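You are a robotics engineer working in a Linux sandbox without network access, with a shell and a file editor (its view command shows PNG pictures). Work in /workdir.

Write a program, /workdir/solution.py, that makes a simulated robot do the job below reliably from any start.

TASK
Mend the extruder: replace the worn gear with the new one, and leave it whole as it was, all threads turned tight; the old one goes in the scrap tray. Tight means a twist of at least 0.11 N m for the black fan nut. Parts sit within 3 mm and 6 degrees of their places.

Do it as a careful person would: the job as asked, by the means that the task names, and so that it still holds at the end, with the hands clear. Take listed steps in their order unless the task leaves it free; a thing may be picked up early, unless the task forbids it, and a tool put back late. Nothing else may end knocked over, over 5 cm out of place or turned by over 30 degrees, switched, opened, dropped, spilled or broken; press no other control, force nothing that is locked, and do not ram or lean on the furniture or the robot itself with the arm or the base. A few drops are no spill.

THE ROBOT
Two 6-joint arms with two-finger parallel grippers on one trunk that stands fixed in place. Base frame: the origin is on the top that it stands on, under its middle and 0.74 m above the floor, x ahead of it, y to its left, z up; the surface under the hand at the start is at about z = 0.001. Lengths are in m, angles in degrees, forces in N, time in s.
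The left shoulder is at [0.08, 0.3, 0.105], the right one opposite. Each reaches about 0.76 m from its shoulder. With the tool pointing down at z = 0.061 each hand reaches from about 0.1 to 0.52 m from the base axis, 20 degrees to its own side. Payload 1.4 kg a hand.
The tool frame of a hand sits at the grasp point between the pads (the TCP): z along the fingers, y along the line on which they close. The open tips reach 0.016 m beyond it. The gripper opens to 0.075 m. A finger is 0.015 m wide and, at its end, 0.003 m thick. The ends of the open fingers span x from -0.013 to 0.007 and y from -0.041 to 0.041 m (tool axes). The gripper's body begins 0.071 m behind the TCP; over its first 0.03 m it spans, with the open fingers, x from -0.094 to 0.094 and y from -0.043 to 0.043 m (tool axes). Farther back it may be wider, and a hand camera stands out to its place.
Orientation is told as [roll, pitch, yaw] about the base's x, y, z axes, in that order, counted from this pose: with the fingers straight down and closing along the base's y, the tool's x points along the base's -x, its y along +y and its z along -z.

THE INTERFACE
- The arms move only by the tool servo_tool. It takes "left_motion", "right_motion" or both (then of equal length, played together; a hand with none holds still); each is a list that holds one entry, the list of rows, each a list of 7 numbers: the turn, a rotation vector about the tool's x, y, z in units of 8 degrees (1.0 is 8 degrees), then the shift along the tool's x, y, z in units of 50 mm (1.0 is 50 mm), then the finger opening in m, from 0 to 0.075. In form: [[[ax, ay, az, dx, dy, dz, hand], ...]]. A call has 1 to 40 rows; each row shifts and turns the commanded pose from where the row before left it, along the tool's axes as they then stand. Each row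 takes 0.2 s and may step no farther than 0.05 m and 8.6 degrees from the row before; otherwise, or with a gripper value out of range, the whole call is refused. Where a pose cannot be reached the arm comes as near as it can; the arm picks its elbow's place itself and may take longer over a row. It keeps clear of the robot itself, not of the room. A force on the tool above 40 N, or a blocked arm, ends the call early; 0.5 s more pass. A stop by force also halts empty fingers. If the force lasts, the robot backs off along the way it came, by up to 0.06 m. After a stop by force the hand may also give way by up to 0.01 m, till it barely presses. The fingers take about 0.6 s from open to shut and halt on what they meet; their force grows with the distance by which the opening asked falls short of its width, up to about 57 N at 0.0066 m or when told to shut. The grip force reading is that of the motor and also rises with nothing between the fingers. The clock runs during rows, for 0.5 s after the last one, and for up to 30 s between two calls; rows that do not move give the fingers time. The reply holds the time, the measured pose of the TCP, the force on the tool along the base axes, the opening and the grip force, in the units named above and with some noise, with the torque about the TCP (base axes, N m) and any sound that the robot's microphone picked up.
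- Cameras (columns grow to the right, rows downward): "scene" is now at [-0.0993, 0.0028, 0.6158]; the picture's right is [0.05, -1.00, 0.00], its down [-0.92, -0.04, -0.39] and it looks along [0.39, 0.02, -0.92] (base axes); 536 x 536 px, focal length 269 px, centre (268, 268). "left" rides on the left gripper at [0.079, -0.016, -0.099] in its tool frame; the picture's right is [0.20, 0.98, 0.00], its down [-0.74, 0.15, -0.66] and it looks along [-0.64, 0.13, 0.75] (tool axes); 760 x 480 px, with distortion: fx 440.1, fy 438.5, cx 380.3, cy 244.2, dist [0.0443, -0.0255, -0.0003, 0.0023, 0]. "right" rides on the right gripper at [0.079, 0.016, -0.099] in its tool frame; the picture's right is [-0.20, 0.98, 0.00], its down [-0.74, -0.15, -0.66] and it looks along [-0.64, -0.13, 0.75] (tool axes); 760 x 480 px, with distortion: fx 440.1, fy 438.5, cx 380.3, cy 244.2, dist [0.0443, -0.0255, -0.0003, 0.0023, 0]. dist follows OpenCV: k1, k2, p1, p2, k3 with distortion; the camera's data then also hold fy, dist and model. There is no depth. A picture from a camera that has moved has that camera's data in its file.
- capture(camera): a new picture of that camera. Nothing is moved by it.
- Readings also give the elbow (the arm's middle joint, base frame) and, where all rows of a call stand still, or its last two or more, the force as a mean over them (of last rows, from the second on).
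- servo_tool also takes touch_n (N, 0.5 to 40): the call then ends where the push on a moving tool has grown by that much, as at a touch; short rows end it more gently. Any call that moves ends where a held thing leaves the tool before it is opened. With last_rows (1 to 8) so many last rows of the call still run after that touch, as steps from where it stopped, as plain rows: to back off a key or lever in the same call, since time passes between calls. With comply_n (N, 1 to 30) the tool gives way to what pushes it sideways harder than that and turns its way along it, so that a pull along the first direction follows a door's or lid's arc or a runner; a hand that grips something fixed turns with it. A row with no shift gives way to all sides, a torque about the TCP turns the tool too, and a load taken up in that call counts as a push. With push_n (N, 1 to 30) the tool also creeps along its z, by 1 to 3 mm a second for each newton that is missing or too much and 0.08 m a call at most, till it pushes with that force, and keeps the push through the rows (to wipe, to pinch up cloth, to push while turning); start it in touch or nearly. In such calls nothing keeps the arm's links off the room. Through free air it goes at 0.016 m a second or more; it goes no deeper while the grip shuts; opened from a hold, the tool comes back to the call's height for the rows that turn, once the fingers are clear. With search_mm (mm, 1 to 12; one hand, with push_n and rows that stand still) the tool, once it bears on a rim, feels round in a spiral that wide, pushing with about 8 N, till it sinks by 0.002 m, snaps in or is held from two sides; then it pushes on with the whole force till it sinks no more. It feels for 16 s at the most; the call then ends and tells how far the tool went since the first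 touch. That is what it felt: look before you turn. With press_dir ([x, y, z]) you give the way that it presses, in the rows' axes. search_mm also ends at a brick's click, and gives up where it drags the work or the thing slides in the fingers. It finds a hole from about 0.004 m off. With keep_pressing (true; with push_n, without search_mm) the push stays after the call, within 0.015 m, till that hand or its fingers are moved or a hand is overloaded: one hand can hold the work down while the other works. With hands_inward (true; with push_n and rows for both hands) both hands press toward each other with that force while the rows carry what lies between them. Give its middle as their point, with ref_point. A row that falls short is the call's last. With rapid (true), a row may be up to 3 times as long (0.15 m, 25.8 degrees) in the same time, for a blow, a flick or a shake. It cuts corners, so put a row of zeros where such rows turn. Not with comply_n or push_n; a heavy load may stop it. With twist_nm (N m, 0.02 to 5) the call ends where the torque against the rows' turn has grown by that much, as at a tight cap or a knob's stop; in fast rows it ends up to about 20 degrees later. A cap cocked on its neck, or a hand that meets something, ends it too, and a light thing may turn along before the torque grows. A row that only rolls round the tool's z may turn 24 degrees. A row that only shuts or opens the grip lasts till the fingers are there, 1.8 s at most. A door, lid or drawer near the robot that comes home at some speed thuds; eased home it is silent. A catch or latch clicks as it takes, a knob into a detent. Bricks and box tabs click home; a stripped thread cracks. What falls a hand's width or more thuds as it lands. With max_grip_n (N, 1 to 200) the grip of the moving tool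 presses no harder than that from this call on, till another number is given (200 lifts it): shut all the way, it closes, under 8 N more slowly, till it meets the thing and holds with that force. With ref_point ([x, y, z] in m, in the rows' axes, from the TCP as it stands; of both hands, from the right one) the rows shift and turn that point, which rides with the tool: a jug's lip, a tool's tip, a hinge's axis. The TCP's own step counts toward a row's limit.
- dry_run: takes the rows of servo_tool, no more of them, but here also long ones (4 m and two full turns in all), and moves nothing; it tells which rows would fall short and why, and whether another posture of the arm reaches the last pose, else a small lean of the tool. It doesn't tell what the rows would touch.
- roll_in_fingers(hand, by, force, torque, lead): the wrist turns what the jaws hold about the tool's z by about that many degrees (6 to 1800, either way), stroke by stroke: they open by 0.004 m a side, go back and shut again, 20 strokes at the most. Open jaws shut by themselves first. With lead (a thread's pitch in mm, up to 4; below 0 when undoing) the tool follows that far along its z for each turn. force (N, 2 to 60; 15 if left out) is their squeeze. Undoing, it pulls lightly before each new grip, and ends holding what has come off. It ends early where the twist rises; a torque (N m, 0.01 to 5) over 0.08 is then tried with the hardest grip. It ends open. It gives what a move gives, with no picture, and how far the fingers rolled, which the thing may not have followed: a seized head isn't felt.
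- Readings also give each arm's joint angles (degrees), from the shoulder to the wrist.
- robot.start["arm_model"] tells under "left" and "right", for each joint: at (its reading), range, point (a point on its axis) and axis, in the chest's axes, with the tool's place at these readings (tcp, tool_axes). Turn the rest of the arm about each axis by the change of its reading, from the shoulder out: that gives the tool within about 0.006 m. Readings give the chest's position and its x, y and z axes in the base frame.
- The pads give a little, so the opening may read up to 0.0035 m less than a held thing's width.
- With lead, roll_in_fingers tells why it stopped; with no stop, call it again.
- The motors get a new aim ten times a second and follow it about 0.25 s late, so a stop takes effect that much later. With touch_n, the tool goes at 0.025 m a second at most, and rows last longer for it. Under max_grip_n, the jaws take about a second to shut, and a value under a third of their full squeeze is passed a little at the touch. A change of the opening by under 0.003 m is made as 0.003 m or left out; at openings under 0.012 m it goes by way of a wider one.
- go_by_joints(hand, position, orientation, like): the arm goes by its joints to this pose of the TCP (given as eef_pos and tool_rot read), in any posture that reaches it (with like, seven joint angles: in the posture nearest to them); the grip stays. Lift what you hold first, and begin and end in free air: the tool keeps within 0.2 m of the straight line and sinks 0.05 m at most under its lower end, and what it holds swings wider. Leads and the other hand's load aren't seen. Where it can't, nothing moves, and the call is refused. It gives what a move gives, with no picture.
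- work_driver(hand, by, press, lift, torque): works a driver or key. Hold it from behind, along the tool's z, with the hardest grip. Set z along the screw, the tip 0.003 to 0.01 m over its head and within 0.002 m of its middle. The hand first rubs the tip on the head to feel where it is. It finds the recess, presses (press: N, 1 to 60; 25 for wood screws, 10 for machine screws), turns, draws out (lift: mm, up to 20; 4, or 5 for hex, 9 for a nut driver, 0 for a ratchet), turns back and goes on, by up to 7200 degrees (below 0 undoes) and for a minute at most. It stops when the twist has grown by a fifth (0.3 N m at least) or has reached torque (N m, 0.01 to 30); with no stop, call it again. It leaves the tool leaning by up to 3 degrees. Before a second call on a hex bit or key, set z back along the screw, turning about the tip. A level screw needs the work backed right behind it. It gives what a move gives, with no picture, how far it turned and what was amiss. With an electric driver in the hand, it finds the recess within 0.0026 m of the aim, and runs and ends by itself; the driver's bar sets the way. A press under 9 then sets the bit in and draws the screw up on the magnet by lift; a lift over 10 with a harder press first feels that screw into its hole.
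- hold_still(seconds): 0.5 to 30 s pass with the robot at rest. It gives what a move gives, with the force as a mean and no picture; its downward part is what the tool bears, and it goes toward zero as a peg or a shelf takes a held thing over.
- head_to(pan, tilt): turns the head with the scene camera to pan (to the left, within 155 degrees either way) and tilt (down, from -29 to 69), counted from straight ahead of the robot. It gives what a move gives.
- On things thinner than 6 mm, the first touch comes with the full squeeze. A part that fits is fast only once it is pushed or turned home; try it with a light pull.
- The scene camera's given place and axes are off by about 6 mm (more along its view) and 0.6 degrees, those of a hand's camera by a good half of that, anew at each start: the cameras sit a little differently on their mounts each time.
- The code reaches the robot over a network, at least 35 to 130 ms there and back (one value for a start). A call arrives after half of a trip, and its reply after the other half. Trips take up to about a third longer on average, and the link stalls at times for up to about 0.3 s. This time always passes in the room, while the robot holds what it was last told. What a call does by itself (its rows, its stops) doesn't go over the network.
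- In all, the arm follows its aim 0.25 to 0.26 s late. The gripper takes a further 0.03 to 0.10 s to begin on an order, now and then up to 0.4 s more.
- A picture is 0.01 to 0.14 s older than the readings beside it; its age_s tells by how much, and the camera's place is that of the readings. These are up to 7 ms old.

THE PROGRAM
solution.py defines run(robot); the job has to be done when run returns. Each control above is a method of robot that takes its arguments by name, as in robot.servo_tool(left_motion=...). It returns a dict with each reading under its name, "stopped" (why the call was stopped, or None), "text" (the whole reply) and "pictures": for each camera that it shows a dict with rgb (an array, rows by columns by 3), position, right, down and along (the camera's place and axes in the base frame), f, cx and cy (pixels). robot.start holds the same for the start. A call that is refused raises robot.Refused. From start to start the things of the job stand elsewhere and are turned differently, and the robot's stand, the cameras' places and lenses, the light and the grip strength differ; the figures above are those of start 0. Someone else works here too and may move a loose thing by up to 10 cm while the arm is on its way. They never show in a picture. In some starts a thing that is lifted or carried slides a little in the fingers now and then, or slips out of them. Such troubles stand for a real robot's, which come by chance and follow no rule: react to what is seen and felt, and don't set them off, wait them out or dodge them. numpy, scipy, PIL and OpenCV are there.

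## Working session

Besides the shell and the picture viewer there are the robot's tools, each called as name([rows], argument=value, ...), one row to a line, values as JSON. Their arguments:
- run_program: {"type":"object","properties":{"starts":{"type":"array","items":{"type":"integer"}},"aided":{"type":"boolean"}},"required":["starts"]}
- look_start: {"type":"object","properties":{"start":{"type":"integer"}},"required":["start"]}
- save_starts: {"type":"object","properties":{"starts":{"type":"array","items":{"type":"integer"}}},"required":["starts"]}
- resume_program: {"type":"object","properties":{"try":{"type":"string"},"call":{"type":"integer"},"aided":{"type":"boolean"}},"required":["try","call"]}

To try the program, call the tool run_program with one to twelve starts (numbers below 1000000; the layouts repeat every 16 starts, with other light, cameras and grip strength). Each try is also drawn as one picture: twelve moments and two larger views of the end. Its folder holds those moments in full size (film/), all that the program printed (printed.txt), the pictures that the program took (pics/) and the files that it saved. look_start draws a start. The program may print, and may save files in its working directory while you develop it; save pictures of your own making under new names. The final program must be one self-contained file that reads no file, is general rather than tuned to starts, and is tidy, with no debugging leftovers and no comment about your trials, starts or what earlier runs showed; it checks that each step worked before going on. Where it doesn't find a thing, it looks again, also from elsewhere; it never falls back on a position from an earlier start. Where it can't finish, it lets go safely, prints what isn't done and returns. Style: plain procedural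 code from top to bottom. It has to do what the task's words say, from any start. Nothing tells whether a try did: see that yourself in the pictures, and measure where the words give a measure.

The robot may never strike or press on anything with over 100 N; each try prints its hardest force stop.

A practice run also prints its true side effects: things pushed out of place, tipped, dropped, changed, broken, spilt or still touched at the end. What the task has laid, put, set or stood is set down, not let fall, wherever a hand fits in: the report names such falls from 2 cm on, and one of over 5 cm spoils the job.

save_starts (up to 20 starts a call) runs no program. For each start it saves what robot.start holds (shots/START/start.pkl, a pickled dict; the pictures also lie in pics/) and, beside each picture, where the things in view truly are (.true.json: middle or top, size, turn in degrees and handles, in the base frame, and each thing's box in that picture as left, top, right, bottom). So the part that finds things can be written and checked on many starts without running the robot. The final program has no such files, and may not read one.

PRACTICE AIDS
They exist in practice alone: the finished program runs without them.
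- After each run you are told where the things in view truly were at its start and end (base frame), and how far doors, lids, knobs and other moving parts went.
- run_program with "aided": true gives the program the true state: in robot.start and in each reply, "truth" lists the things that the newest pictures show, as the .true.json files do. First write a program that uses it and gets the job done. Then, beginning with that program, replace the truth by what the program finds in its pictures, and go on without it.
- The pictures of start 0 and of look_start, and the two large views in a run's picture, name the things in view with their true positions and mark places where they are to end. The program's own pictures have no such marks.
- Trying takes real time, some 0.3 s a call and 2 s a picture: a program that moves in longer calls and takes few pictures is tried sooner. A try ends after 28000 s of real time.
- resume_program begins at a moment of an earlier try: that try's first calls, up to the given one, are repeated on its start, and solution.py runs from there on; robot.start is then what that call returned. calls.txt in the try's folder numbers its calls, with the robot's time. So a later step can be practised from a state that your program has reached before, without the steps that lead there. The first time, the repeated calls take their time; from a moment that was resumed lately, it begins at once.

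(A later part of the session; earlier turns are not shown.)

```bash
cd /workdir && cat dev/p5.py
```

```text
# ---------------------------------------------------------------- the lie of the land

def spread_arms(arms):
    """Swing both hands up and outward, where they hide nothing and are in nobody's way."""
    for arm in arms:
        here = where(arm)
        out = turned(shifted(here, UP * 0.05), UP * np.sign(arm.points[0, 1]) * 50 * DEG, arm.points[0])
        if play(arm, leg(arm, here, eased(arm, out), False)):
            raise Trouble("an arm was stopped while it swung aside")


def find_extruder(view):
    """The pose of the wooden board that carries a yellow fan guard."""
    for P in flat_matches(view, board_edges(), np.array([0.3, 0, 0]), np.arange(-45, 46, 5), 0.36, 2 * MM, 8, 0.036):
        guard = from_above(view, apply(P, UP * 0.113), 0.016, 2 * MM)[0].mean((0, 1))
        move, share = fit(view, moved(P, board_edges()), P, (4, 4, 0, 0, 0, 4), 0, (3, 2, 2))
        note('board', P[:3, 3], yaw_of(move @ P), share, guard)
        if share > 0.35 and guard[1] > 1.2 * guard[2] and guard[1] > 0.7 * guard[0]:
            return move @ P
    return None


def find_tray(view, centre, reach, step):
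    """The pose of the tray: a patch of its size that is much redder than what lies around it."""
    picture, valid, places = from_above(view, centre * (1, 1, 0) + UP * TRAY[2] / 2, reach, step)
    red = valid * np.clip(4 * np.log((picture[..., 0] + 5) / (picture[..., 1] + 5)) - 1.8, -1, 1)
    span = np.arange(-int(0.09 / step), int(0.09 / step) + 1) * step
    grid = np.stack(np.meshgrid(span, span, [0.0], indexing="ij"), -1)[:, :, 0]
    best, most = None, 0.35
    for yaw in range(0, 180, 4):
        outside = (np.abs(apply(upright((0, 0, 0), -yaw), grid)[..., :2]) - TRAY[:2]).max(2)
        inside = np.clip(0.5 - outside / 0.016, 0, 1)
        score = cv2.filter2D(red, -1, inside / inside.sum())
        if score.max() > most:
            best, most = upright(places.reshape(-1, 3)[score.argmax()] * (1, 1, 0), yaw), score.max()
    if best is not None: note('tray', best[:3, 3] / MM, yaw_of(best), most)
    return best


def bare_places(view):
    """Places on the table around the extruder, each with its distance from the nearest edge of anything."""
    picture, valid, places = from_above(view, job.extruder[:3, 3], 0.33, 2.5 * MM)
    shade = np.log(picture + 20)
    edges = np.hypot(np.gradient(shade, axis=0), np.gradient(shade, axis=1)).max(2) > 0.035
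    bare = cv2.distanceTransform((valid & ~edges).astype(np.uint8), cv2.DIST_L2, 5) * 2.5 * MM
    return np.dstack([places + UP * FLOOR, bare])[8:-8:4, 8:-8:4].reshape(-1, 4)


def survey():
    """Find the extruder, the tray and the bare parts of the table with the head's camera."""
    for pan, tilt in ((0, 55), (-15, 48), (15, 60), (0, 42)):
        job.reply = job.robot.head_to(pan=pan, tilt=tilt)
        view = capture("scene")
        job.extruder = find_extruder(view)
        if job.extruder is not None:
            job.parts = make_parts()
            job.tray = find_tray(view, job.extruder[:3, 3], 0.36, 2 * MM)
            if job.tray is not None:
                job.bare = bare_places(view)
                return
    raise Trouble("the extruder or the scrap tray is nowhere to be seen")


# ---------------------------------------------------------------- the arm's errors

def finger_edges(opening):
    edges = []
    for sign in (1, -1):
        front, back, end = ((np.array(points) + (0, opening / 2, 0)) * (1, sign, 1) for points in
                            (FINGER_FRONT, FINGER_BACK, np.array([[5.3, 0.5, 16], [5.3, 2, 16]]) * MM))
        edges += [line(front[k], front[k + 1], n) for k, n in enumerate((14, 20))]
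        edges += [line(back[k], back[k + 1], n) for k, n in enumerate((3, 8, 20))] + [line(*end, 3)]
    return np.vstack(edges)


def find_mount(arm):
    """Measure where the camera sits on the hand, from the outline of the open fingers against the leaflet."""
    most = 0
    for turn, lean in ((0.4, 25), (1, 30), (0.7, 38), (0, 32)):
        travel(arm, overlook(arm, 0.165, -turn * bearing_of(arm, job.extruder[:3, 3]), lean))
        job.reply = job.robot.hold_still(seconds=0.5)
        view = capture(arm.side)
        arm.told_mount = inv(read_pose(arm)) @ view.pose
        for depth in (0, -5 * MM, 5 * MM):
            view.pose = arm.told_mount @ pose(UP * depth)
            move, share = fit(view, finger_edges(width(arm)), view.pose, (4, 4, 4, 0.3, 0.3, 0.3), 36, (12, 9, 6, 4, 3, 2, 2))
            if share > most:
                most, arm.mount = share, inv(move) @ view.pose
        note('mount', most, (arm.mount - arm.told_mount)[:3, 3] / MM, turn_of(arm.mount @ inv(arm.told_mount)) / DEG)
        if most > 0.75:
            return
    if most < 0.55:
        raise Trouble("the hand's camera does not show the fingers")


def rises(part, step):
    """The heights above its seat at which a part may have come to rest."""
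    return np.arange(0, np.clip(part.pose[2, 3] + 0.002, part.seat[2, 3], part.mouth) - part.seat[2, 3] + MM, step)


def sight(arm, loose=None, rough=False):
    """Measure the hand's true pose against the extruder, on which a loose part may or may not be.

    Returns the picture, or None if it does not fit.
    """
    view = look(arm)
    free, believed = view.free.copy(), view.pose
    if arm.held:
        mask_out(view, corners_of(arm.held, view.tool @ arm.hold), 6)
    pivot = job.extruder @ pose(UP * max([0.07] + [P[2, 3] for _, P in stacked()]))
    if rough:
        guard = job.parts[-3]
        top = job.extruder @ guard.seat
        P = flat_matches(view, guard.face, top[:3, 3], yaw_of(top) + np.arange(-12, 13, 3), 0.06, 0.6 * MM)[0]
        view.pose = top @ inv(P) @ view.pose
        view.pose = inv(fit(view, in_view(view, moved(top, guard.face), stacked()), pivot, (5, 5, 6, 3, 3, 3), 6)[0]) @ view.pose
    doubt = (1.5, 1.5, 1.5, *[1 if rough else 0.4] * 3)
    models = [extruder_edges(view, stacked(loose, rise)) for rise in [None, *(rises(loose, 2 * MM) if loose else [])]]
    fits = [fit(view, edges, pivot, doubt, sweep, reaches) for edges in models
            for sweep, reaches in ((0, (9, 6, 4, 3, 2, 2)), (9, (6, 4, 3, 2, 2)))]
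    merits = [share - 0.004 * np.sum(((move @ pivot - pivot)[:3, 3] / MM) ** 2) for move, share in fits]
    move, share = fits[np.argmax(merits)]
    draw(view, moved(move, models[np.argmax(merits) // 2]), 'sight'); note('   shares', np.array([f[1] for f in fits]))
    view.pose, view.free = inv(move) @ view.pose, free
    note('sight', share, (tip_of(view.pose @ inv(arm.mount)) - tip_of(view.tool)) / MM, turn_of(view.pose @ inv(believed)) / DEG)
    view.tool = view.pose @ inv(arm.mount)
    if share < 0.5:
        return None
    learn(arm, view.read, view.tool)
    return view


def calibrate(arm):
    """Learn the arm's errors from pictures of the extruder, taken from several sides."""
    find_mount(arm)
    stations = [(0.15, 0, 15, (-0.01, 0)), (0.145, 60, 10, (0, 0)), (0.145, -60, 10, (0, 0)),
                (0.142, 0, 0, (-0.03, 0)), (0.142, 0, 20, (0.01, 0)), (0.15, 30, 15, (0, 0)), (0.15, -30, 15, (0, 0))]
    for height, *station in stations:
        travel(arm, overlook(arm, height if arm.sightings else 0.155, *station))
        sight(arm, rough=len(arm.sightings) < 3)
        if len(arm.sightings) == 5:
            note('errors', arm.errors[:9] / DEG, arm.errors[9:15] / MM, arm.errors[15] / DEG)
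            return
    if len(arm.sightings) < 3:
        raise Trouble("the hand's camera does not show the extruder")


# ---------------------------------------------------------------- finding parts

def on_level(part, P, view, level):
    """Where a part that is seen at P truly is if it lies on that level, or near it unless that is sure."""
    expected = apply(P, part.middle) + UP * (level - level_of(part, P))
    return along_sight(view, P, part.middle, expected, (1e6, 0.3 if part.sure else 3, 6 if part.round else 2.5))


def fallen_guesses(part, view, centre, reach):
    """Poses of every kind for a part, at those places where something of its size stands out."""
    blob, yaws = (arc(part.middle, 9.5 * MM, 24), [0]) if part.round else (box(0.02, 0.02, part.height, 10), range(0, 90, 10))
    places = flat_matches(view, blob, centre, yaws, reach, part.half / 12 + 0.7 * MM, 5, 1.2 * part.half) if reach > 0.05 else []
    for point in [P[:3, 3] for P in places] or [centre]:
        for poses in [*rests(part, point), *(() if part.round else rests(part, point + UP * 0.009))]:
            yield from matches(view, poses, lambda P: part_edges(part, P, view), apply(poses[0], part.middle),
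                               part.half + 0.025, part.half / 40 + 0.45 * MM, 2 if part.round else 1)


def fit_part(part, P, view):
    """A part's pose fitted to a picture, and the share of its edges that are found."""
    edges = part_edges(part, P, view)
    shown, tilt = in_view(view, edges, stacked(part)), 5 if abs(lean_of(P)) > 1 else 3 if part.round else 1
    move, share = fit(view, shown, pose(apply(P, part.middle)), (3, 3, 4, tilt, tilt, 4), 0, (6, 4, 3, 2, 2))
    P = move @ P
    if abs(lean_of(P)) < (10 if part.round else 5):
        P = flattened(P, apply(move, edges[:, :3].mean(0)))
    return P, share * min(1.3 * len(shown) / len(edges), 1) - 0.04 * (abs(lean_of(P)) > 1)


def spot(part, view, centre, reach, ruled_out=()):
    """The pose of a part that lies on about the level of centre, within reach of it, or None."""
    others = [other for other in job.parts if other is not part
              and (other.place in ("table", "tray") or other.kind == part.kind == "nut" and other.place != "lost")]
    yaws = [0] if part.round else np.arange(0, part.period, 7.5)
    guesses = flat_matches(view, part.face, centre, yaws, reach, 0.8 * MM, 12 if reach > 0.05 else 4)
    guesses += [stood(part, part.pose, centre), *fallen_guesses(part, view, centre, reach)]
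    on_top = centre[2] > 0.04
    best, most = None, 0.68 if on_top and part.place == "lost" else 0.6
    for guess in guesses:
        seen, share = fit_part(part, guess, view)
        P = on_level(part, seen, view, BOARD[2])
        if on_top or part.place != "lost" or not over(job.extruder, BOARD, footing(part, P)):
            P = on_level(part, seen, view, centre[2])
        P, place = alike(part, P, part.pose), footing(part, P)
        expected = part.place != "lost" and np.linalg.norm((place - centre)[:2]) < 0.008 and P[:3, 2] @ part.pose[:3, 2] > 0.95
        apart = [(np.linalg.norm((place - footing(other, other.pose))[:2]), other) for other in others]
        share += expected * (0.2 if part.sure else 0.08) - 0.15 * any(gap < 1.2 * other.half for gap, other in apart)
        taken = any(gap < 0.012 and other.round == part.round for gap, other in apart)
        taken |= sum(np.linalg.norm((place - point)[:2]) < 0.01 for point in ruled_out) > 1
        x, y, _ = apply(inv(job.extruder), place)
        possible = np.hypot(x, y) < (0.04 if on_top else 0.36) and x < LEAFLET and (on_top or not over(job.extruder, MOTOR, place))
        if share > 0.55: note('   spot', part.name, (place - job.extruder[:3, 3]) / MM, yaw_of(P), 'tilt', tilt_of(P), share, taken, possible, looks_like(part, P, view))
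        if share > most and possible and not taken and (expected or looks_like(part, P, view)):
            best, most = P, share
    if best is not None: draw(view, part_edges(part, best, view), 'far' if reach > 0.05 else 'spot'); DBG.share = most; note('  SPOT', part.name, (footing(part, best) - job.extruder[:3, 3]) / MM, 'tilt', tilt_of(best), most)
    return best


def take_note(part, P, view):
    """Note a part's pose, and whether it lies on the table, in the tray or astray on top of the extruder."""
    place = footing(part, P)
    red, green, _ = ring_colour(view, pose(place), 1.4 * part.half + 0.006)
    in_tray = over(job.tray, TRAY, place) and red > 1.4 * green
    part.place, part.pose = "astray" if place[2] > 0.04 else "tray" if in_tray else "table", P


def spot_threaded(part, view):
    """The pose of a part that is on its studs or on the shaft, at whatever height, or None."""
    seat = job.extruder @ part.seat
    if not part.round:
        seat = seat @ upright((0, 0, 0), yaw_of(inv(seat) @ part.pose) - wrapped(yaw_of(inv(seat) @ part.pose), part.period))
    best, most = None, 0.6
    for rise in rises(part, 1.5 * MM):
        P = shifted(seat, UP * rise)
        edges = in_view(view, part_edges(part, P, view), stacked(part))
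        move, share = fit(view, edges, P, (0.3, 0.3, 1, 2, 2, 0 if part.round else 1), 0, (3, 2, 2))
        if share > most:
            best, most = along_sight(view, move @ P, UP * part.height, apply(P, UP * part.height), (0.5, 1e6, 1.5)), share
    if best is not None: draw(view, part_edges(part, best, view), 'thr'); note('   threaded', part.name, rel(best), tilt_of(best), most)
    return best


def check_extruder(arm, part):
    """Look for a part on the extruder, from the present pose and then from others; says whether it is there."""
    for turn in (None, 0, 45, -45):
        if turn is not None:
            travel(arm, overlook(arm, 0.14, turn, 8))
        view = sight(arm, part)
        P = view and spot_threaded(part, view)
        truth(part)
        if P is not None:
            home = P[2, 3] - part.seat[2, 3] < 2.2 * MM and tilt_of(P) < 4.5
            part.place, part.pose = "seat" if home else "threaded", P
            return True
    part.place = "lost"
    return False


def viewpoint(arm, point, turn=0):
    """A high pose from which the camera sees a point of the table clear of the fingers, or None."""
    aim = (-0.022, 0, 0.168) if arm.held else (-0.07, 0, 0.15)

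    def options():
        for lean in (0, 12, 24, 36, 48):
            for yaw in bearing_of(arm, point) + turn + np.array([0, 30, -30, 60, -60, 90, -90]):
                T = hand_pose(point, yaw, lean)
                yield shifted(T, point - apply(T, aim))

    def merit(T):
        eye, fits = (T @ arm.mount)[:3, 3], gaps(apply(T, hand_points(arm, OPEN))).min() / 0.02
        blocked = hidden(apply(inv(job.extruder), [point]), apply(inv(job.extruder), eye), extruder_solids(stacked()), -0.01)[0]
        return 0 if blocked or fits <= 0 or dead_end(T) else min(fits, slack(arm, T) / 4)

    return first_good(options(), merit)


def search_places(near):
    """Points of the table to look at, the nearest first."""
    grid = apply(job.extruder, [(x, y, FLOOR) for x in (-0.19, -0.08, 0.03, 0.13) for y in np.arange(-0.325, 0.33, 0.13)])
    return [near * (1, 1, 0) + UP * FLOOR] + sorted(grid, key=lambda point: np.linalg.norm(point - near))


def arrives(arm, target):
    try:
        travel(arm, target)
    except Mishap:
        back_off(arm)
        return False
    return True


def search(arm, part):
    """Find a part that is not where it was thought to be: on the table, in the tray or on the extruder."""
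    grip(arm, OPEN)
    near, part.sure = part.pose[:3, 3], False
    if np.linalg.norm((near - job.extruder[:3, 3])[:2]) < 0.04 and check_extruder(arm, part):
        return
    top = max([0.055] + [P[2, 3] + other.height for other, P in stacked() if not other.round])
    heights = [apply(job.extruder, UP * level) for level in np.arange(top, max(part.mouth, top) + 0.002, 0.018)]
    for turn in (0, 50, -50):
        looks = [(viewpoint(arm, point, turn), [point], 0.13) for point in search_places(near)]
        looks.insert(5, (overlook(arm, 0.15, turn, 8), heights, 0.06))
        for T, centres, reach in looks:
            if T is not None and arrives(arm, T):
                view = look(arm)
                truth(part)
                for centre in centres:
                    P = spot(part, view, centre, reach, job.letdowns if turn >= 0 else ())
                    if P is not None:
                        return take_note(part, P, view)
    raise Trouble(f"the {part.name} is nowhere to be seen")


def check_hold(arm, view):
    """Measure how the held part sits in the fingers, where it can only have slid or swung."""
    part, most = arm.held, 0
    hinge, start = view.tool @ pose((0, 0, TIP - part.bite / 2)), view.tool @ arm.hold
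    for sink, swing in ((0, 0), (3, 0), (0, 12), (0, -12), (3, 12), (3, -12), (6, 0), (0, 25), (0, -25), (-3, 0)):
        P = hinge @ pose(UP * sink * MM, (0, swing * DEG, 0)) @ inv(hinge) @ start
        move, share = fit(view, part_edges(part, P, view), hinge, (1.5, 0.5, 2, 0.1, 4, 0.1 if part.round else 1), 0, (5, 3, 2, 2))
        if share > most:
            most, seen = share, move @ P
        if most > 0.72:
            break
    arm.hold_seen = most > 0.45
    if not arm.hold_seen:
        note('HOLD NOT SEEN', most)
        return
    swing = turn_of(inv(hinge) @ seen @ inv(start) @ hinge)[1]
    note('   swing', swing / DEG)
    if abs(swing) < (4 if part.round else 2) * DEG:
        seen = turned(seen, -swing * hinge[:3, 1], apply(seen, UP * part.height))
        seen = fit(view, part_edges(part, seen, view), hinge, (1.5, 0.5, 2, 0, 0, 0), 0, (2, 2))[0] @ seen
    top, expected = UP * part.height, apply(start, UP * part.height)
    kept = along_sight(view, seen, top, expected, (0.7, 0.4, 3))
    slid = np.linalg.norm(apply(kept, top) - expected) > 1.3 * MM
    note('   by size', (apply(seen, top) - expected) / MM, 'slid' if slid else '')
    seen = along_sight(view, seen, top, expected, (0.7, 3, 2)) if slid else kept
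    note('hold', part.name, most, (seen - start)[:3, 3] / MM, turn_of(seen @ inv(start)) / DEG, 'at', rel(seen), 'tilt', tilt_of(seen)); truth(part)
    draw(view, part_edges(part, seen, view), 'hold')
    arm.hold = inv(view.tool) @ seen
```

```bash
cd /workdir && cat dev/p6.py
```

```text
# ---------------------------------------------------------------- taking hold

def grasp_pose(part, P, yaw, lean):
    """The hand's pose for holding a part at P; yaw counts from the part's own x."""
    middle = part.height - part.bite / 2 + 0.006 * np.sin(lean * DEG)
    return P @ hand_pose(UP * middle, yaw, lean) @ pose(UP * part.bite / 2)


def seat_merit(arm, part, yaw, lean):
    """How well the arm reaches a part's seat and the top of the studs with this grasp."""
    seat = job.extruder @ part.seat
    turns = (0, STROKE / 2, STROKE) if part.kind == "nut" else (0,)
    return min(reach_of(arm, grasp_pose(part, seat, yaw - turn, lean), part.clear - seat[2, 3]) for turn in turns)


def plan_grasps(arm):
    """Choose each part's grasp: plates by their sides, gears and bearing along the gap between the posts."""
    for part in job.parts:
        ahead = bearing_of(arm, job.extruder[:3, 3]) - yaw_of(job.extruder) + STROKE / 2
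        yaws = {"nut": (ahead, ahead - 20, ahead + 20), "gear": (-55, 125), "bearing": (-50, 130)}.get(part.kind, (0,))
        part.grasp = first_good([(yaw, lean) for lean in LEANS for yaw in yaws], lambda grasp: seat_merit(arm, part, *grasp))
        note('grasp', part.name, part.grasp)
        if part.grasp is None:
            raise Trouble(f"the seat of the {part.name} is out of reach")
        yaw, best = part.grasp
        part.leans = [lean for lean in sorted(LEANS, key=lambda lean: abs(lean - best)) if seat_merit(arm, part, yaw, lean) > 0.5] or [best]


def upright_grasps(arm, part, P):
    """Hand poses round a part that stands upright: those that will also do at its seat, and others."""
    ahead = bearing_of(arm, P[:3, 3]) - yaw_of(P)
    yaws = ahead + np.array(TURNS) if part.round else part.grasp[0] + np.array([0, 90, -90, 180])
    return ((grasp_pose(part, P, yaw, lean) for lean in part.leans for yaw in (yaws if part.round else yaws[:1])),
            (grasp_pose(part, P, yaw, lean) for lean in (*LEANS, 32, 40) for yaw in yaws))


def slanting_grasp(part, P, yaw, lean):
    """The hand's pose for holding a part that lies anyhow; a plate is taken near the edge that faces the hand."""
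    T = hand_pose((0, 0, 0), yaw, lean)
    toward_hand = np.clip(-(inv(P) @ T)[:2, 2] / 0.6, -1, 1)
    T = shifted(T, apply(P, (*toward_hand * max(part.half - 0.009, 0), part.height / 2)) + T[:3, 2] * 0.0035)
    return shifted(T, UP * max(level_of(part, P) + 0.002 - finger_level(T), 0))


def fallen_grasps(arm, part, P):
    """Hand poses round a fallen part: those with which it can be set down a quarter turn nearer upright, and others."""
    if not part.round:
        yaws = [np.arctan2(y, x) / DEG + turn for x, y, z in P[:3, :3].T if abs(z) < 0.4 for turn in (90, -90)]
    elif tilt_of(P) < 170:
        yaws = np.arctan2(P[1, 2], P[0, 2]) / DEG + np.array([0, 180, 90, -90])
    else:
        yaws = bearing_of(arm, P[:3, 3]) + np.array(TURNS)

    def askew(T):
        angle = tilt_of(inv(P @ part.flip) @ T)
        return round(min(angle, 180 - angle) if part.reversible else angle)

    poses = [slanting_grasp(part, P, yaw, lean) for lean in (0, -12, 12, -24, 24, -34, 34, -40, 40, -48, 48) for yaw in yaws]
    return sorted((T for T in poses if askew(T) < (57 if tilt_of(P) < 120 else 143)), key=askew), poses


def grasps_of(arm, part, P):
    return (upright_grasps if tilt_of(P) < 3 else fallen_grasps)(arm, part, P)


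def plan_pick(arm, part):
    """The hand's pose for picking up a loose part; in a tight spot, the fingers may be stopped short of it."""
    for short in (0, 0.008, 0.016):
        for options in grasps_of(arm, part, part.pose):
            best = first_good(options, lambda T: room(arm, shifted(T, UP * short), 0.035, part))
            if best is not None:
                return best
    job.dead_ends.clear()
    give_up_place(part, f"the fingers cannot get at the {part.name}")


def give_up_place(part, reason):
    job.letdowns.append(footing(part, part.pose))
    part.place = "lost"
    raise Mishap(reason)


def check_table(arm, part):
    """Look at a loose part from close by, and correct its pose."""
    view = look(arm)
    P = spot(part, view, footing(part, part.pose), 0.04)
    truth(part)
    if P is None:
        give_up_place(part, f"the {part.name} is not where it was")
    take_note(part, P, view)


def close_in(arm, part, target, deeper=0.0):
    """Lower the open fingers round a part to a pose, or deeper; returns the height that is left."""
    above = shifted(target, UP * (corners_of(part, part.pose)[:, 2].max() + 0.005 - finger_level(target)))
    slide(arm, above)
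    settle(arm, above, 0.8 * MM, 2)
    return lower(arm, shifted(target, UP * -deeper))


def take_hold(arm, part, force=GRIP):
    """Shut the fingers on a part, across it or end to end."""
    across = abs((inv(where(arm)) @ part.pose)[1, 2]) < 0.7
    grip(arm, 0.0, force)
    arm.span = width(arm)
    if abs(arm.span - (2 * part.half if across else part.height) + MM) > 3 * MM:
        grip(arm, part.opening)
        raise Mishap(f"the fingers missed the {part.name}")


def carry(arm, part):
    """From now on the part rides in the fingers, which have squared and centred it."""
    hold = inv(where(arm)) @ part.pose
    side = hold[1, :3] * (1, 1, 0) if part.round and abs(hold[1, 2]) < 0.7 else hold[1, :3] * (abs(hold[1, :3]) == abs(hold[1, :3]).max())
    hold = turned(hold, np.cross(hold[:3, :3] @ side, (0, 1, 0)) / np.linalg.norm(side), apply(hold, part.middle))
    hold[1, 3] -= apply(hold, part.middle)[1]
    if part.round:
        hold = hold @ upright((0, 0, 0), facing(inv(hold)) - part.grasp[0])
    arm.held, arm.hold, arm.hold_seen, part.place = part, hold, False, "hand"


def release(arm, place):
    part, arm.held = arm.held, None
    part.place, part.pose = place, where(arm) @ arm.hold
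    grip(arm, part.opening)


def over_seat(part, foot):
    """A part's pose straight above its seat."""
    return job.extruder @ pose(UP * (foot - part.seat[2, 3])) @ part.seat


def draw_out(arm, part, foot):
    """Lift the hand straight up from a part's height, and on to where it is clear of the studs."""
    here = where(arm)
    stopped = slide(arm, shifted(here, UP * (part.clear - foot)), 0.005)
    return stopped or part.clear < HOVER and slide(arm, eased(arm, shifted(here, UP * (HOVER - foot))), 0.008)


def reach_in(arm, part, grasp):
    """Put the open fingers round a part that is on the extruder."""
    grip(arm, part.opening)
    above = eased(arm, grasp_pose(part, over_seat(part, HOVER), *grasp))
    travel(arm, above)
    if not check_extruder(arm, part):
        raise Mishap(f"the {part.name} is not on the extruder")
    if not settle(arm, above, 0.004, 0):
        travel(arm, above)
    settle(arm, above, MM)
    if part.clear < HOVER:
        slide(arm, grasp_pose(part, over_seat(part, part.clear), *grasp), 0.008)
        sight(arm, part)
    part.pose = over_seat(part, part.seat[2, 3] if part.place == "seat" else part.pose[2, 3])
    left = close_in(arm, part, grasp_pose(part, part.pose, *grasp))
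    if left > 0.7 * part.bite:
        raise Mishap(f"the fingers did not get round the {part.name}")
    settle(arm, shifted(grasp_pose(part, part.pose, *grasp), UP * max(left, 0) * (part.kind == "gear")), tries=2)
    state(arm, 'round ' + part.name)


def get_round(arm, part, grasp):
    """Put the open fingers round a loose part; where it lies flat, they first feel for the table beside it."""
    level = level_of(part, part.pose)
    gap = finger_level(part.pose @ grasp) - level
    if abs(lean_of(part.pose)) > 1 or gap > 0.015 or part.place == "astray":
        close_in(arm, part, part.pose @ grasp)
        return
    close_in(arm, part, part.pose @ grasp, gap + 0.009)
    felt = finger_level(where(arm))
    note('level', felt / MM, 'believed', level / MM)
    if felt > level + 0.009:
        raise Mishap(f"the fingers did not get round the {part.name}")
    before = part.pose = shifted(part.pose, UP * (felt - level))
    part.sure = True
    check_table(arm, part)
    if steps(before, part.pose, 0.006) > 2:
        raise Mishap(f"the {part.name} lies otherwise than it seemed")
    slide(arm, part.pose @ grasp)
    settle(arm, part.pose @ grasp, 0.8 * MM, 2)


def pick_from_table(arm, part):
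    grip(arm, part.opening + 0.004)
    for _ in range(3):
        T = plan_pick(arm, part)
        grasp, believed = inv(part.pose) @ T, part.pose
        note('PICK', part.name, part.place, 'tilt', tilt_of(part.pose), 'hand', wrapped(facing(T) - bearing_of(arm, T[:3, 3])), np.arcsin(T[2, 0]) / DEG)
        try:
            travel(arm, shifted(T, UP * 0.035))
            check_table(arm, part)
            if steps(believed, part.pose, 0.008) < 1:
                get_round(arm, part, grasp)
                state(arm, 'round ' + part.name)
                take_hold(arm, part)
                break
        except Mishap:
            avoid(T)
            raise
    else:
        avoid(T)
        raise Mishap(f"the {part.name} looks different each time")
    rise = max(0.012, part.clear - level_of(part, part.pose)) if part.place == "astray" else 0.012
    carry(arm, part)
    slide(arm, shifted(where(arm), UP * rise), touch_n=15)
    if tilt_of(part.pose) < 3:
        check_hold(arm, look(arm))


def pick_from_extruder(arm, part):
    if part.kind == "nut":
        unscrew(arm, part)
    else:
        reach_in(arm, part, part.grasp)
        take_hold(arm, part)
    carry(arm, part)
    free = shifted(where(arm), UP * max(part.mouth + 0.003 - foot_of(arm), 0))
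    stopped = slide(arm, free, 0.005)
    if not stopped and part.kind not in ("nut", "gear"):
        # A nudge sideways, just above the shaft or the studs, strips off the next part if it clings.
        slide(arm, free @ pose((0, 0.004, 0)), 0.002)
        slide(arm, free)
    if stopped or draw_out(arm, part, foot_of(arm)):
        raise Mishap(f"the {part.name} does not come off")
    check_hold(arm, look(arm))


# ---------------------------------------------------------------- the nuts

def stroke(arm, part, start, end, lift=0.0, **options):
    """Turn the hand round a nut from one yaw to another; returns why it was stopped."""
    shares = np.linspace(0, 1, int(abs(end - start) / (20 if options.get("rapid") else 8)) + 2)
    poses = [grasp_pose(part, shifted(part.pose, UP * lift * s), start + s * (end - start), part.grasp[1]) for s in shares]
    path = [read_of(arm, T) for T in poses]
    if options.get("rapid"):
        path.insert(0, read_pose(arm))
    return play(arm, path + path[-1:] * 3, **options)


def swing_back(arm, part, to, turns):
    """Let go of a nut that has made so many turns, and go back for a new grip."""
    grip(arm, part.opening)
    part.pose[2, 3] = max(part.pose[2, 3] + turns * PITCH, part.seat[2, 3])
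    stroke(arm, part, to + wrapped(facing(where(arm)) - yaw_of(part.pose) - to), to, rapid=True)
    settle(arm, grasp_pose(part, part.pose, to, part.grasp[1]), 1.2 * MM, 2)


def unscrew(arm, part):
    """Undo a nut stroke by stroke under a light pull, until it follows the pull."""
    end, lean = part.grasp
    reach_in(arm, part, (end - STROKE, lean))
    part.tight = False
    for k in range(45):
        take_hold(arm, part)
        hold, level = inv(where(arm)) @ part.pose, tip_of(where(arm))[2]
        stroke(arm, part, end - STROKE, end, 3 * MM)
        state(arm, f'undo {k} rise %.1f' % ((tip_of(where(arm))[2] - level) / MM))
        if tip_of(where(arm))[2] - level > 2 * MM and not slide(arm, shifted(where(arm), UP * 4 * MM), touch_n=4):
            if tip_of(where(arm))[2] - level > 5 * MM:
                part.pose = where(arm) @ hold
                return
        swing_back(arm, part, end - STROKE, STROKE / 360)
    raise Mishap("a nut does not come off")


def tighten(arm, part, friction):
    """Turn a nut on in small steps with the hardest grip; says whether its twist has reached TIGHT."""
    take_hold(arm, part, 200)
    twists = [0.0]
    for yaw in part.grasp[0] - np.arange(0, STROKE, 7.5):
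        stroke(arm, part, yaw, yaw - 7.5)
        twists.append(reading(arm, "moment")[2] - friction)
        if np.mean(twists[-2:]) >= TIGHT:
            break
    note('twists', np.array(twists), 'friction', friction)
    return np.mean(twists[-2:]) >= TIGHT


def screw_on(arm, part):
    """Run a nut down its stud, and tighten it."""
    start, free_twists = part.grasp[0], []
    reach_in(arm, part, part.grasp)
    for k in range(45):
        take_hold(arm, part)
        stopped = stroke(arm, part, start, start - STROKE, -1.5 * MM, twist_nm=0.08)
        twist, friction = reading(arm, "moment")[2], np.median(free_twists + [0.02])
        state(arm, f'do {k}')
        swing_back(arm, part, start, -STROKE / 360)
        if not stopped and twist < friction + 0.1:
            free_twists.append(twist)
        elif tighten(arm, part, friction):
            grip(arm, part.opening)
            slide(arm, shifted(where(arm), UP * 0.018))
            part.tight = check_extruder(arm, part) and part.place == "seat"
            return
        else:
            swing_back(arm, part, start, -STROKE / 360)
    raise Mishap("a nut does not get tight")


# ---------------------------------------------------------------- putting down

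def set_down(arm, P):
    """Lower the held part to pose P until it stands, let go, and see where it is."""
    part = arm.held
    travel(arm, shifted(P @ inv(arm.hold), UP * 0.022))
    if arm.hold_seen:
        check_hold(arm, look(arm))
        slide(arm, shifted(P @ inv(arm.hold), UP * 0.01))
    if lower(arm, shifted(P @ inv(arm.hold), UP * -0.012)) > (0.02 if arm.hold_seen else 0.028):
        job.letdowns.append(footing(part, P))
        raise Mishap(f"something is in the way of the {part.name}")
    part.sure = arm.hold_seen and tilt_of(P) < 15
    release(arm, "table" if part.sure else "lost")
    part.pose = stood(part, flattened(part.pose, np.zeros(3)), footing(part, part.pose))
    slide(arm, shifted(where(arm), UP * 0.035))
    if part.sure:
        check_table(arm, part)
    else:
        search(arm, part)


def ways_down(arm):
    """Poses at the origin in which the held part may be let go, the hand at yaw 0; the most upright come first."""
    part, ways = arm.held, []
    for lean in range(-54, 55, 2):
        P = hand_pose((0, 0, 0), 0, lean) @ arm.hold
        quarters, askew = round(tilt_of(P) / 90) % (2 if part.reversible else 4), abs(lean_of(P))
        P = stood(part, flattened(P, np.zeros(3)) if askew < 2 else P, np.zeros(3))
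        if askew < (5 if quarters == 1 and not part.round else 18) and not grounded(shifted(P @ inv(arm.hold), UP * FLOOR)):
            ways.append((quarters, round(askew), abs(lean), P))
    return [way[-1] for way in sorted(ways, key=lambda way: way[:3])]


def park(arm):
    """Stand the held part on a bare place of the table, as upright as the hand allows and ready to be taken again."""
    part = arm.held
    size = part.half * (1 if part.round else 1.4)
    places = job.bare[(job.bare[:, 3] > size + 0.008) & (gaps(job.bare[:, :3]) > size + 0.018), :3]
    places = places[(np.linalg.norm(places, axis=1) > MAST + 0.11) & ~over(job.tray, TRAY, places)]
    for point in job.letdowns:
        places = places[np.linalg.norm(places - point, axis=1) > size + 0.02]
    from_work, from_arm = (np.linalg.norm((places - point)[:, :2], axis=1) for point in (job.extruder[:3, 3], arm.points[0]))
    places = places[np.argsort(np.abs(from_work - 0.13) + 0.7 * np.abs(from_arm - 0.3))]
    places = places[:120] if arm.hold_seen else places[::5][:120]

    def merit(P):
        fits = room(arm, P @ inv(arm.hold), 0.04, part)
        if fits <= 0.25:
            return 0
        P = stood(part, flattened(P, np.zeros(3)), footing(part, P))
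        again = grasps_of(arm, part, alike(part, P, P))[0]
        return min(fits, max([0.3] + [room(arm, T, 0.04, part) for T in islice(again, 2 if tilt_of(P) < 3 else 8)]))

    ways, arm.held, P = ways_down(arm), None, None
    while ways and P is None:
        way = ways.pop(0)
        P = first_good((upright(point, bearing_of(arm, point) + turn) @ way for point in places for turn in TURNS), merit)
    arm.held = part
    if P is None:
        raise Trouble(f"there is no room to put the {part.name} down")
    note('park at', rel(P), yaw_of(P), 'tilt', tilt_of(P), 'hand', wrapped(facing(P @ inv(arm.hold)) - bearing_of(arm, P[:3, 3])), np.arcsin((P @ inv(arm.hold))[2, 0]) / DEG)
    set_down(arm, P)


def look_at_tray(arm):
    """See where the tray stands now."""
    points = search_places(job.tray[:3, 3])
    for _ in range(30):
        point = points.pop(0) if points else job.tray[:3, 3]
        T = viewpoint(arm, point)
        if T is not None:
            travel(arm, T)
            view = look(arm)
            mask_out(view, corners_of(arm.held, view.tool @ arm.hold), 6)
            tray = find_tray(view, point, 0.2, 2 * MM)
            if tray is not None:
                job.tray = tray
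                if np.linalg.norm(tray[:3, 3] - point) < 0.03:
                    return
                points.insert(0, tray[:3, 3])
    raise Trouble("the scrap tray is nowhere to be seen")


def scrap(arm):
    """Put the held part in the tray; it goes in aslant where the arm cannot stand it upright."""
    look_at_tray(arm)
    part = arm.held
    ways = [hand_pose((0, 0, 0), 0, lean) @ arm.hold for lean in range(0, 37, 6)]
    points = apply(job.tray, [(along, 0, TRAY_FLOOR) for along in (0, 0.02, -0.02)])
    options = (stood(part, upright(point, bearing_of(arm, point) + turn) @ way, point)
               for way in sorted(ways, key=lambda way: abs(lean_of(way))) for point in points for turn in TURNS)
    P = first_good(options, lambda P: room(arm, shifted(P @ inv(arm.hold), UP * 0.007), 0.03, part))
    if P is None:
        raise Trouble("the scrap tray is out of reach")
    note('scrap at', rel(P), tilt_of(P))
    set_down(arm, P)


def suits_seat(arm):
    """Whether the held part can be fitted as it lies in the fingers."""
    part, T = arm.held, job.extruder @ arm.held.seat @ inv(arm.hold)
    turned_by = wrapped(facing(inv(arm.hold)) - part.grasp[0])
    return arm.hold_seen and abs(turned_by) < 20 and tilt_of(arm.hold) > 150 and reach_of(arm, T, part.clear - part.seat[2, 3]) > 0.25


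def foot_of(arm):
    return (where(arm) @ arm.hold)[2, 3]


def feel_in(arm, until):
    """Feel round for the hole under a light push; says whether the held part's foot sank below a height."""
    before = where(arm) @ arm.hold
    play(arm, [np.eye(4)] * 3, push_n=5, search_mm=5, press_dir=(-where(arm)[2, :3]).tolist())
    state(arm, 'searched foot %.1f' % (foot_of(arm) / MM))
    return foot_of(arm) < until and np.linalg.norm((where(arm) @ arm.hold - before)[:2, 3]) < 0.005


def measure_hold(arm):
    view = sight(arm)
    if view is None:
        raise Mishap("the extruder cannot be made out")
    check_hold(arm, view)
    if not arm.hold_seen:
        raise Mishap(f"the {arm.held.name} cannot be made out in the fingers")


def thread_on(arm):
    """Slip the held part over its studs or the shaft, lower it as far as it goes, and let go."""
    part = arm.held
    caught = part.mouth - 0.004

    def at(foot):
        return over_seat(part, foot) @ inv(arm.hold)

    travel(arm, eased(arm, at(HOVER)))
    measure_hold(arm)
    if part.clear < HOVER:
        settle(arm, eased(arm, at(HOVER)), MM)
        slide(arm, at(part.clear), 0.008)
        slide(arm, at(part.mouth + 0.006))
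        measure_hold(arm)
    for _ in range(4):
        settle(arm, at(part.mouth + 0.003), 0.5 * MM)
        state(arm, 'at mouth')
        lower(arm, at(part.mouth - 0.007))
        if foot_of(arm) < caught or feel_in(arm, caught):
            break
        slide(arm, at(part.mouth + 0.006))
        measure_hold(arm)
    else:
        raise Mishap(f"the {part.name} does not slip on")
    if part.kind != "nut":
        for _ in range(2):
            lower(arm, shifted(where(arm), UP * (part.seat[2, 3] - 0.003 - foot_of(arm))))
            if foot_of(arm) < part.seat[2, 3] + 0.004 or feel_in(arm, part.seat[2, 3] + 0.004):
                break
    note('let go at', foot_of(arm) / MM)
    release(arm, "threaded")
    draw_out(arm, part, part.pose[2, 3])
    if not check_extruder(arm, part):
        raise Mishap(f"the {part.name} is not on the extruder")


# ---------------------------------------------------------------- the job

def back_off(arm):
    """After a mishap, draw the hand straight up; what does not come along is let go."""
    for _ in range(2):
        if not arm.held and width(arm) < OPEN - 0.01:
            grip(arm, max(arm.opening, width(arm) + 0.006))
        here = where(arm)
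        over = np.linalg.norm((tip_of(here) - job.extruder[:3, 3])[:2]) < 0.05
        rise = max(HOVER + 0.012 - tip_of(here)[2], 0.003) if over else 0.03
        try:
            if not slide(arm, eased(arm, shifted(here, UP * rise)), touch_n=10):
                return
            if arm.held and over:
                release(arm, "lost")
        except Mishap as mishap:
            print(mishap)


def bring(arm, part, goal):
    """Bring a part to the table, the tray or its seat, from wherever it is."""
    for attempt in range(20):
        try:
            if part.place == "lost":
                search(arm, part)
            on_extruder = part.place in ("seat", "threaded")
            if goal == "seat" and part.kind == "nut" and on_extruder and not part.tight:
                screw_on(arm, part)
            elif part.place != goal:
                if not arm.held:
                    (pick_from_extruder if on_extruder else pick_from_table)(arm, part)
                if goal == "seat" and attempt % 4 != 3 and suits_seat(arm):
                    thread_on(arm)
                else:
                    (scrap if goal == "tray" else park)(arm)
            if part.place == goal and (goal != "seat" or part.kind != "nut" or part.tight):
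                note('DONE', part.name, goal); checkpoint()
                return
        except Mishap as mishap:
            print(f"{mishap}; trying again")
            note('MISHAP', str(mishap))
            back_off(arm)
    raise Trouble(f"the {part.name} could not be brought to the {goal}")


def leave(arm):
    """Put down what the hand holds, and take it clear of the work."""
    for attempt in range(5):
        try:
            back_off(arm)
            if arm.held and attempt < 3:
                park(arm)
            elif arm.held:
                lower(arm, shifted(where(arm), UP * (FLOOR - foot_of(arm))))
                release(arm, "lost")
                back_off(arm)
            travel(arm, arm.aside)
            return
        except (Mishap, Trouble, job.robot.Refused) as problem:
            print(f"the hand is not yet clear: {problem}")


def run(robot):
    job.robot, job.reply, job.letdowns, job.dead_ends = robot, robot.start, [], []
    job.robot = Counting(robot)
    arm, to_do = None, [("extruder", "view")]
    try:
        left, right = make_arm("left"), make_arm("right")
        spread_arms((left, right))
        survey()
        arm = left if job.extruder[1, 3] > -0.007 else right
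        job.arm = arm
        arm.aside = where(arm)
        new, worn, *stack = job.parts
        to_do = [(new, "table")] + [(part, "table") for part in stack[::-1]] + [(worn, "tray"), (new, "seat")]
        to_do += [(part, "seat") for part in stack]
        calibrate(arm)
        plan_grasps(arm)
        while to_do:
            bring(arm, *to_do[0])
            to_do.pop(0)
        print("The extruder is mended.")
    except (Mishap, Trouble, robot.Refused) as problem:
        print(f"Stopped: {problem}. Not done:", ", ".join(f"{getattr(part, 'name', part)} to {goal}" for part, goal in to_do))
    if arm is not None:
        leave(arm)
```

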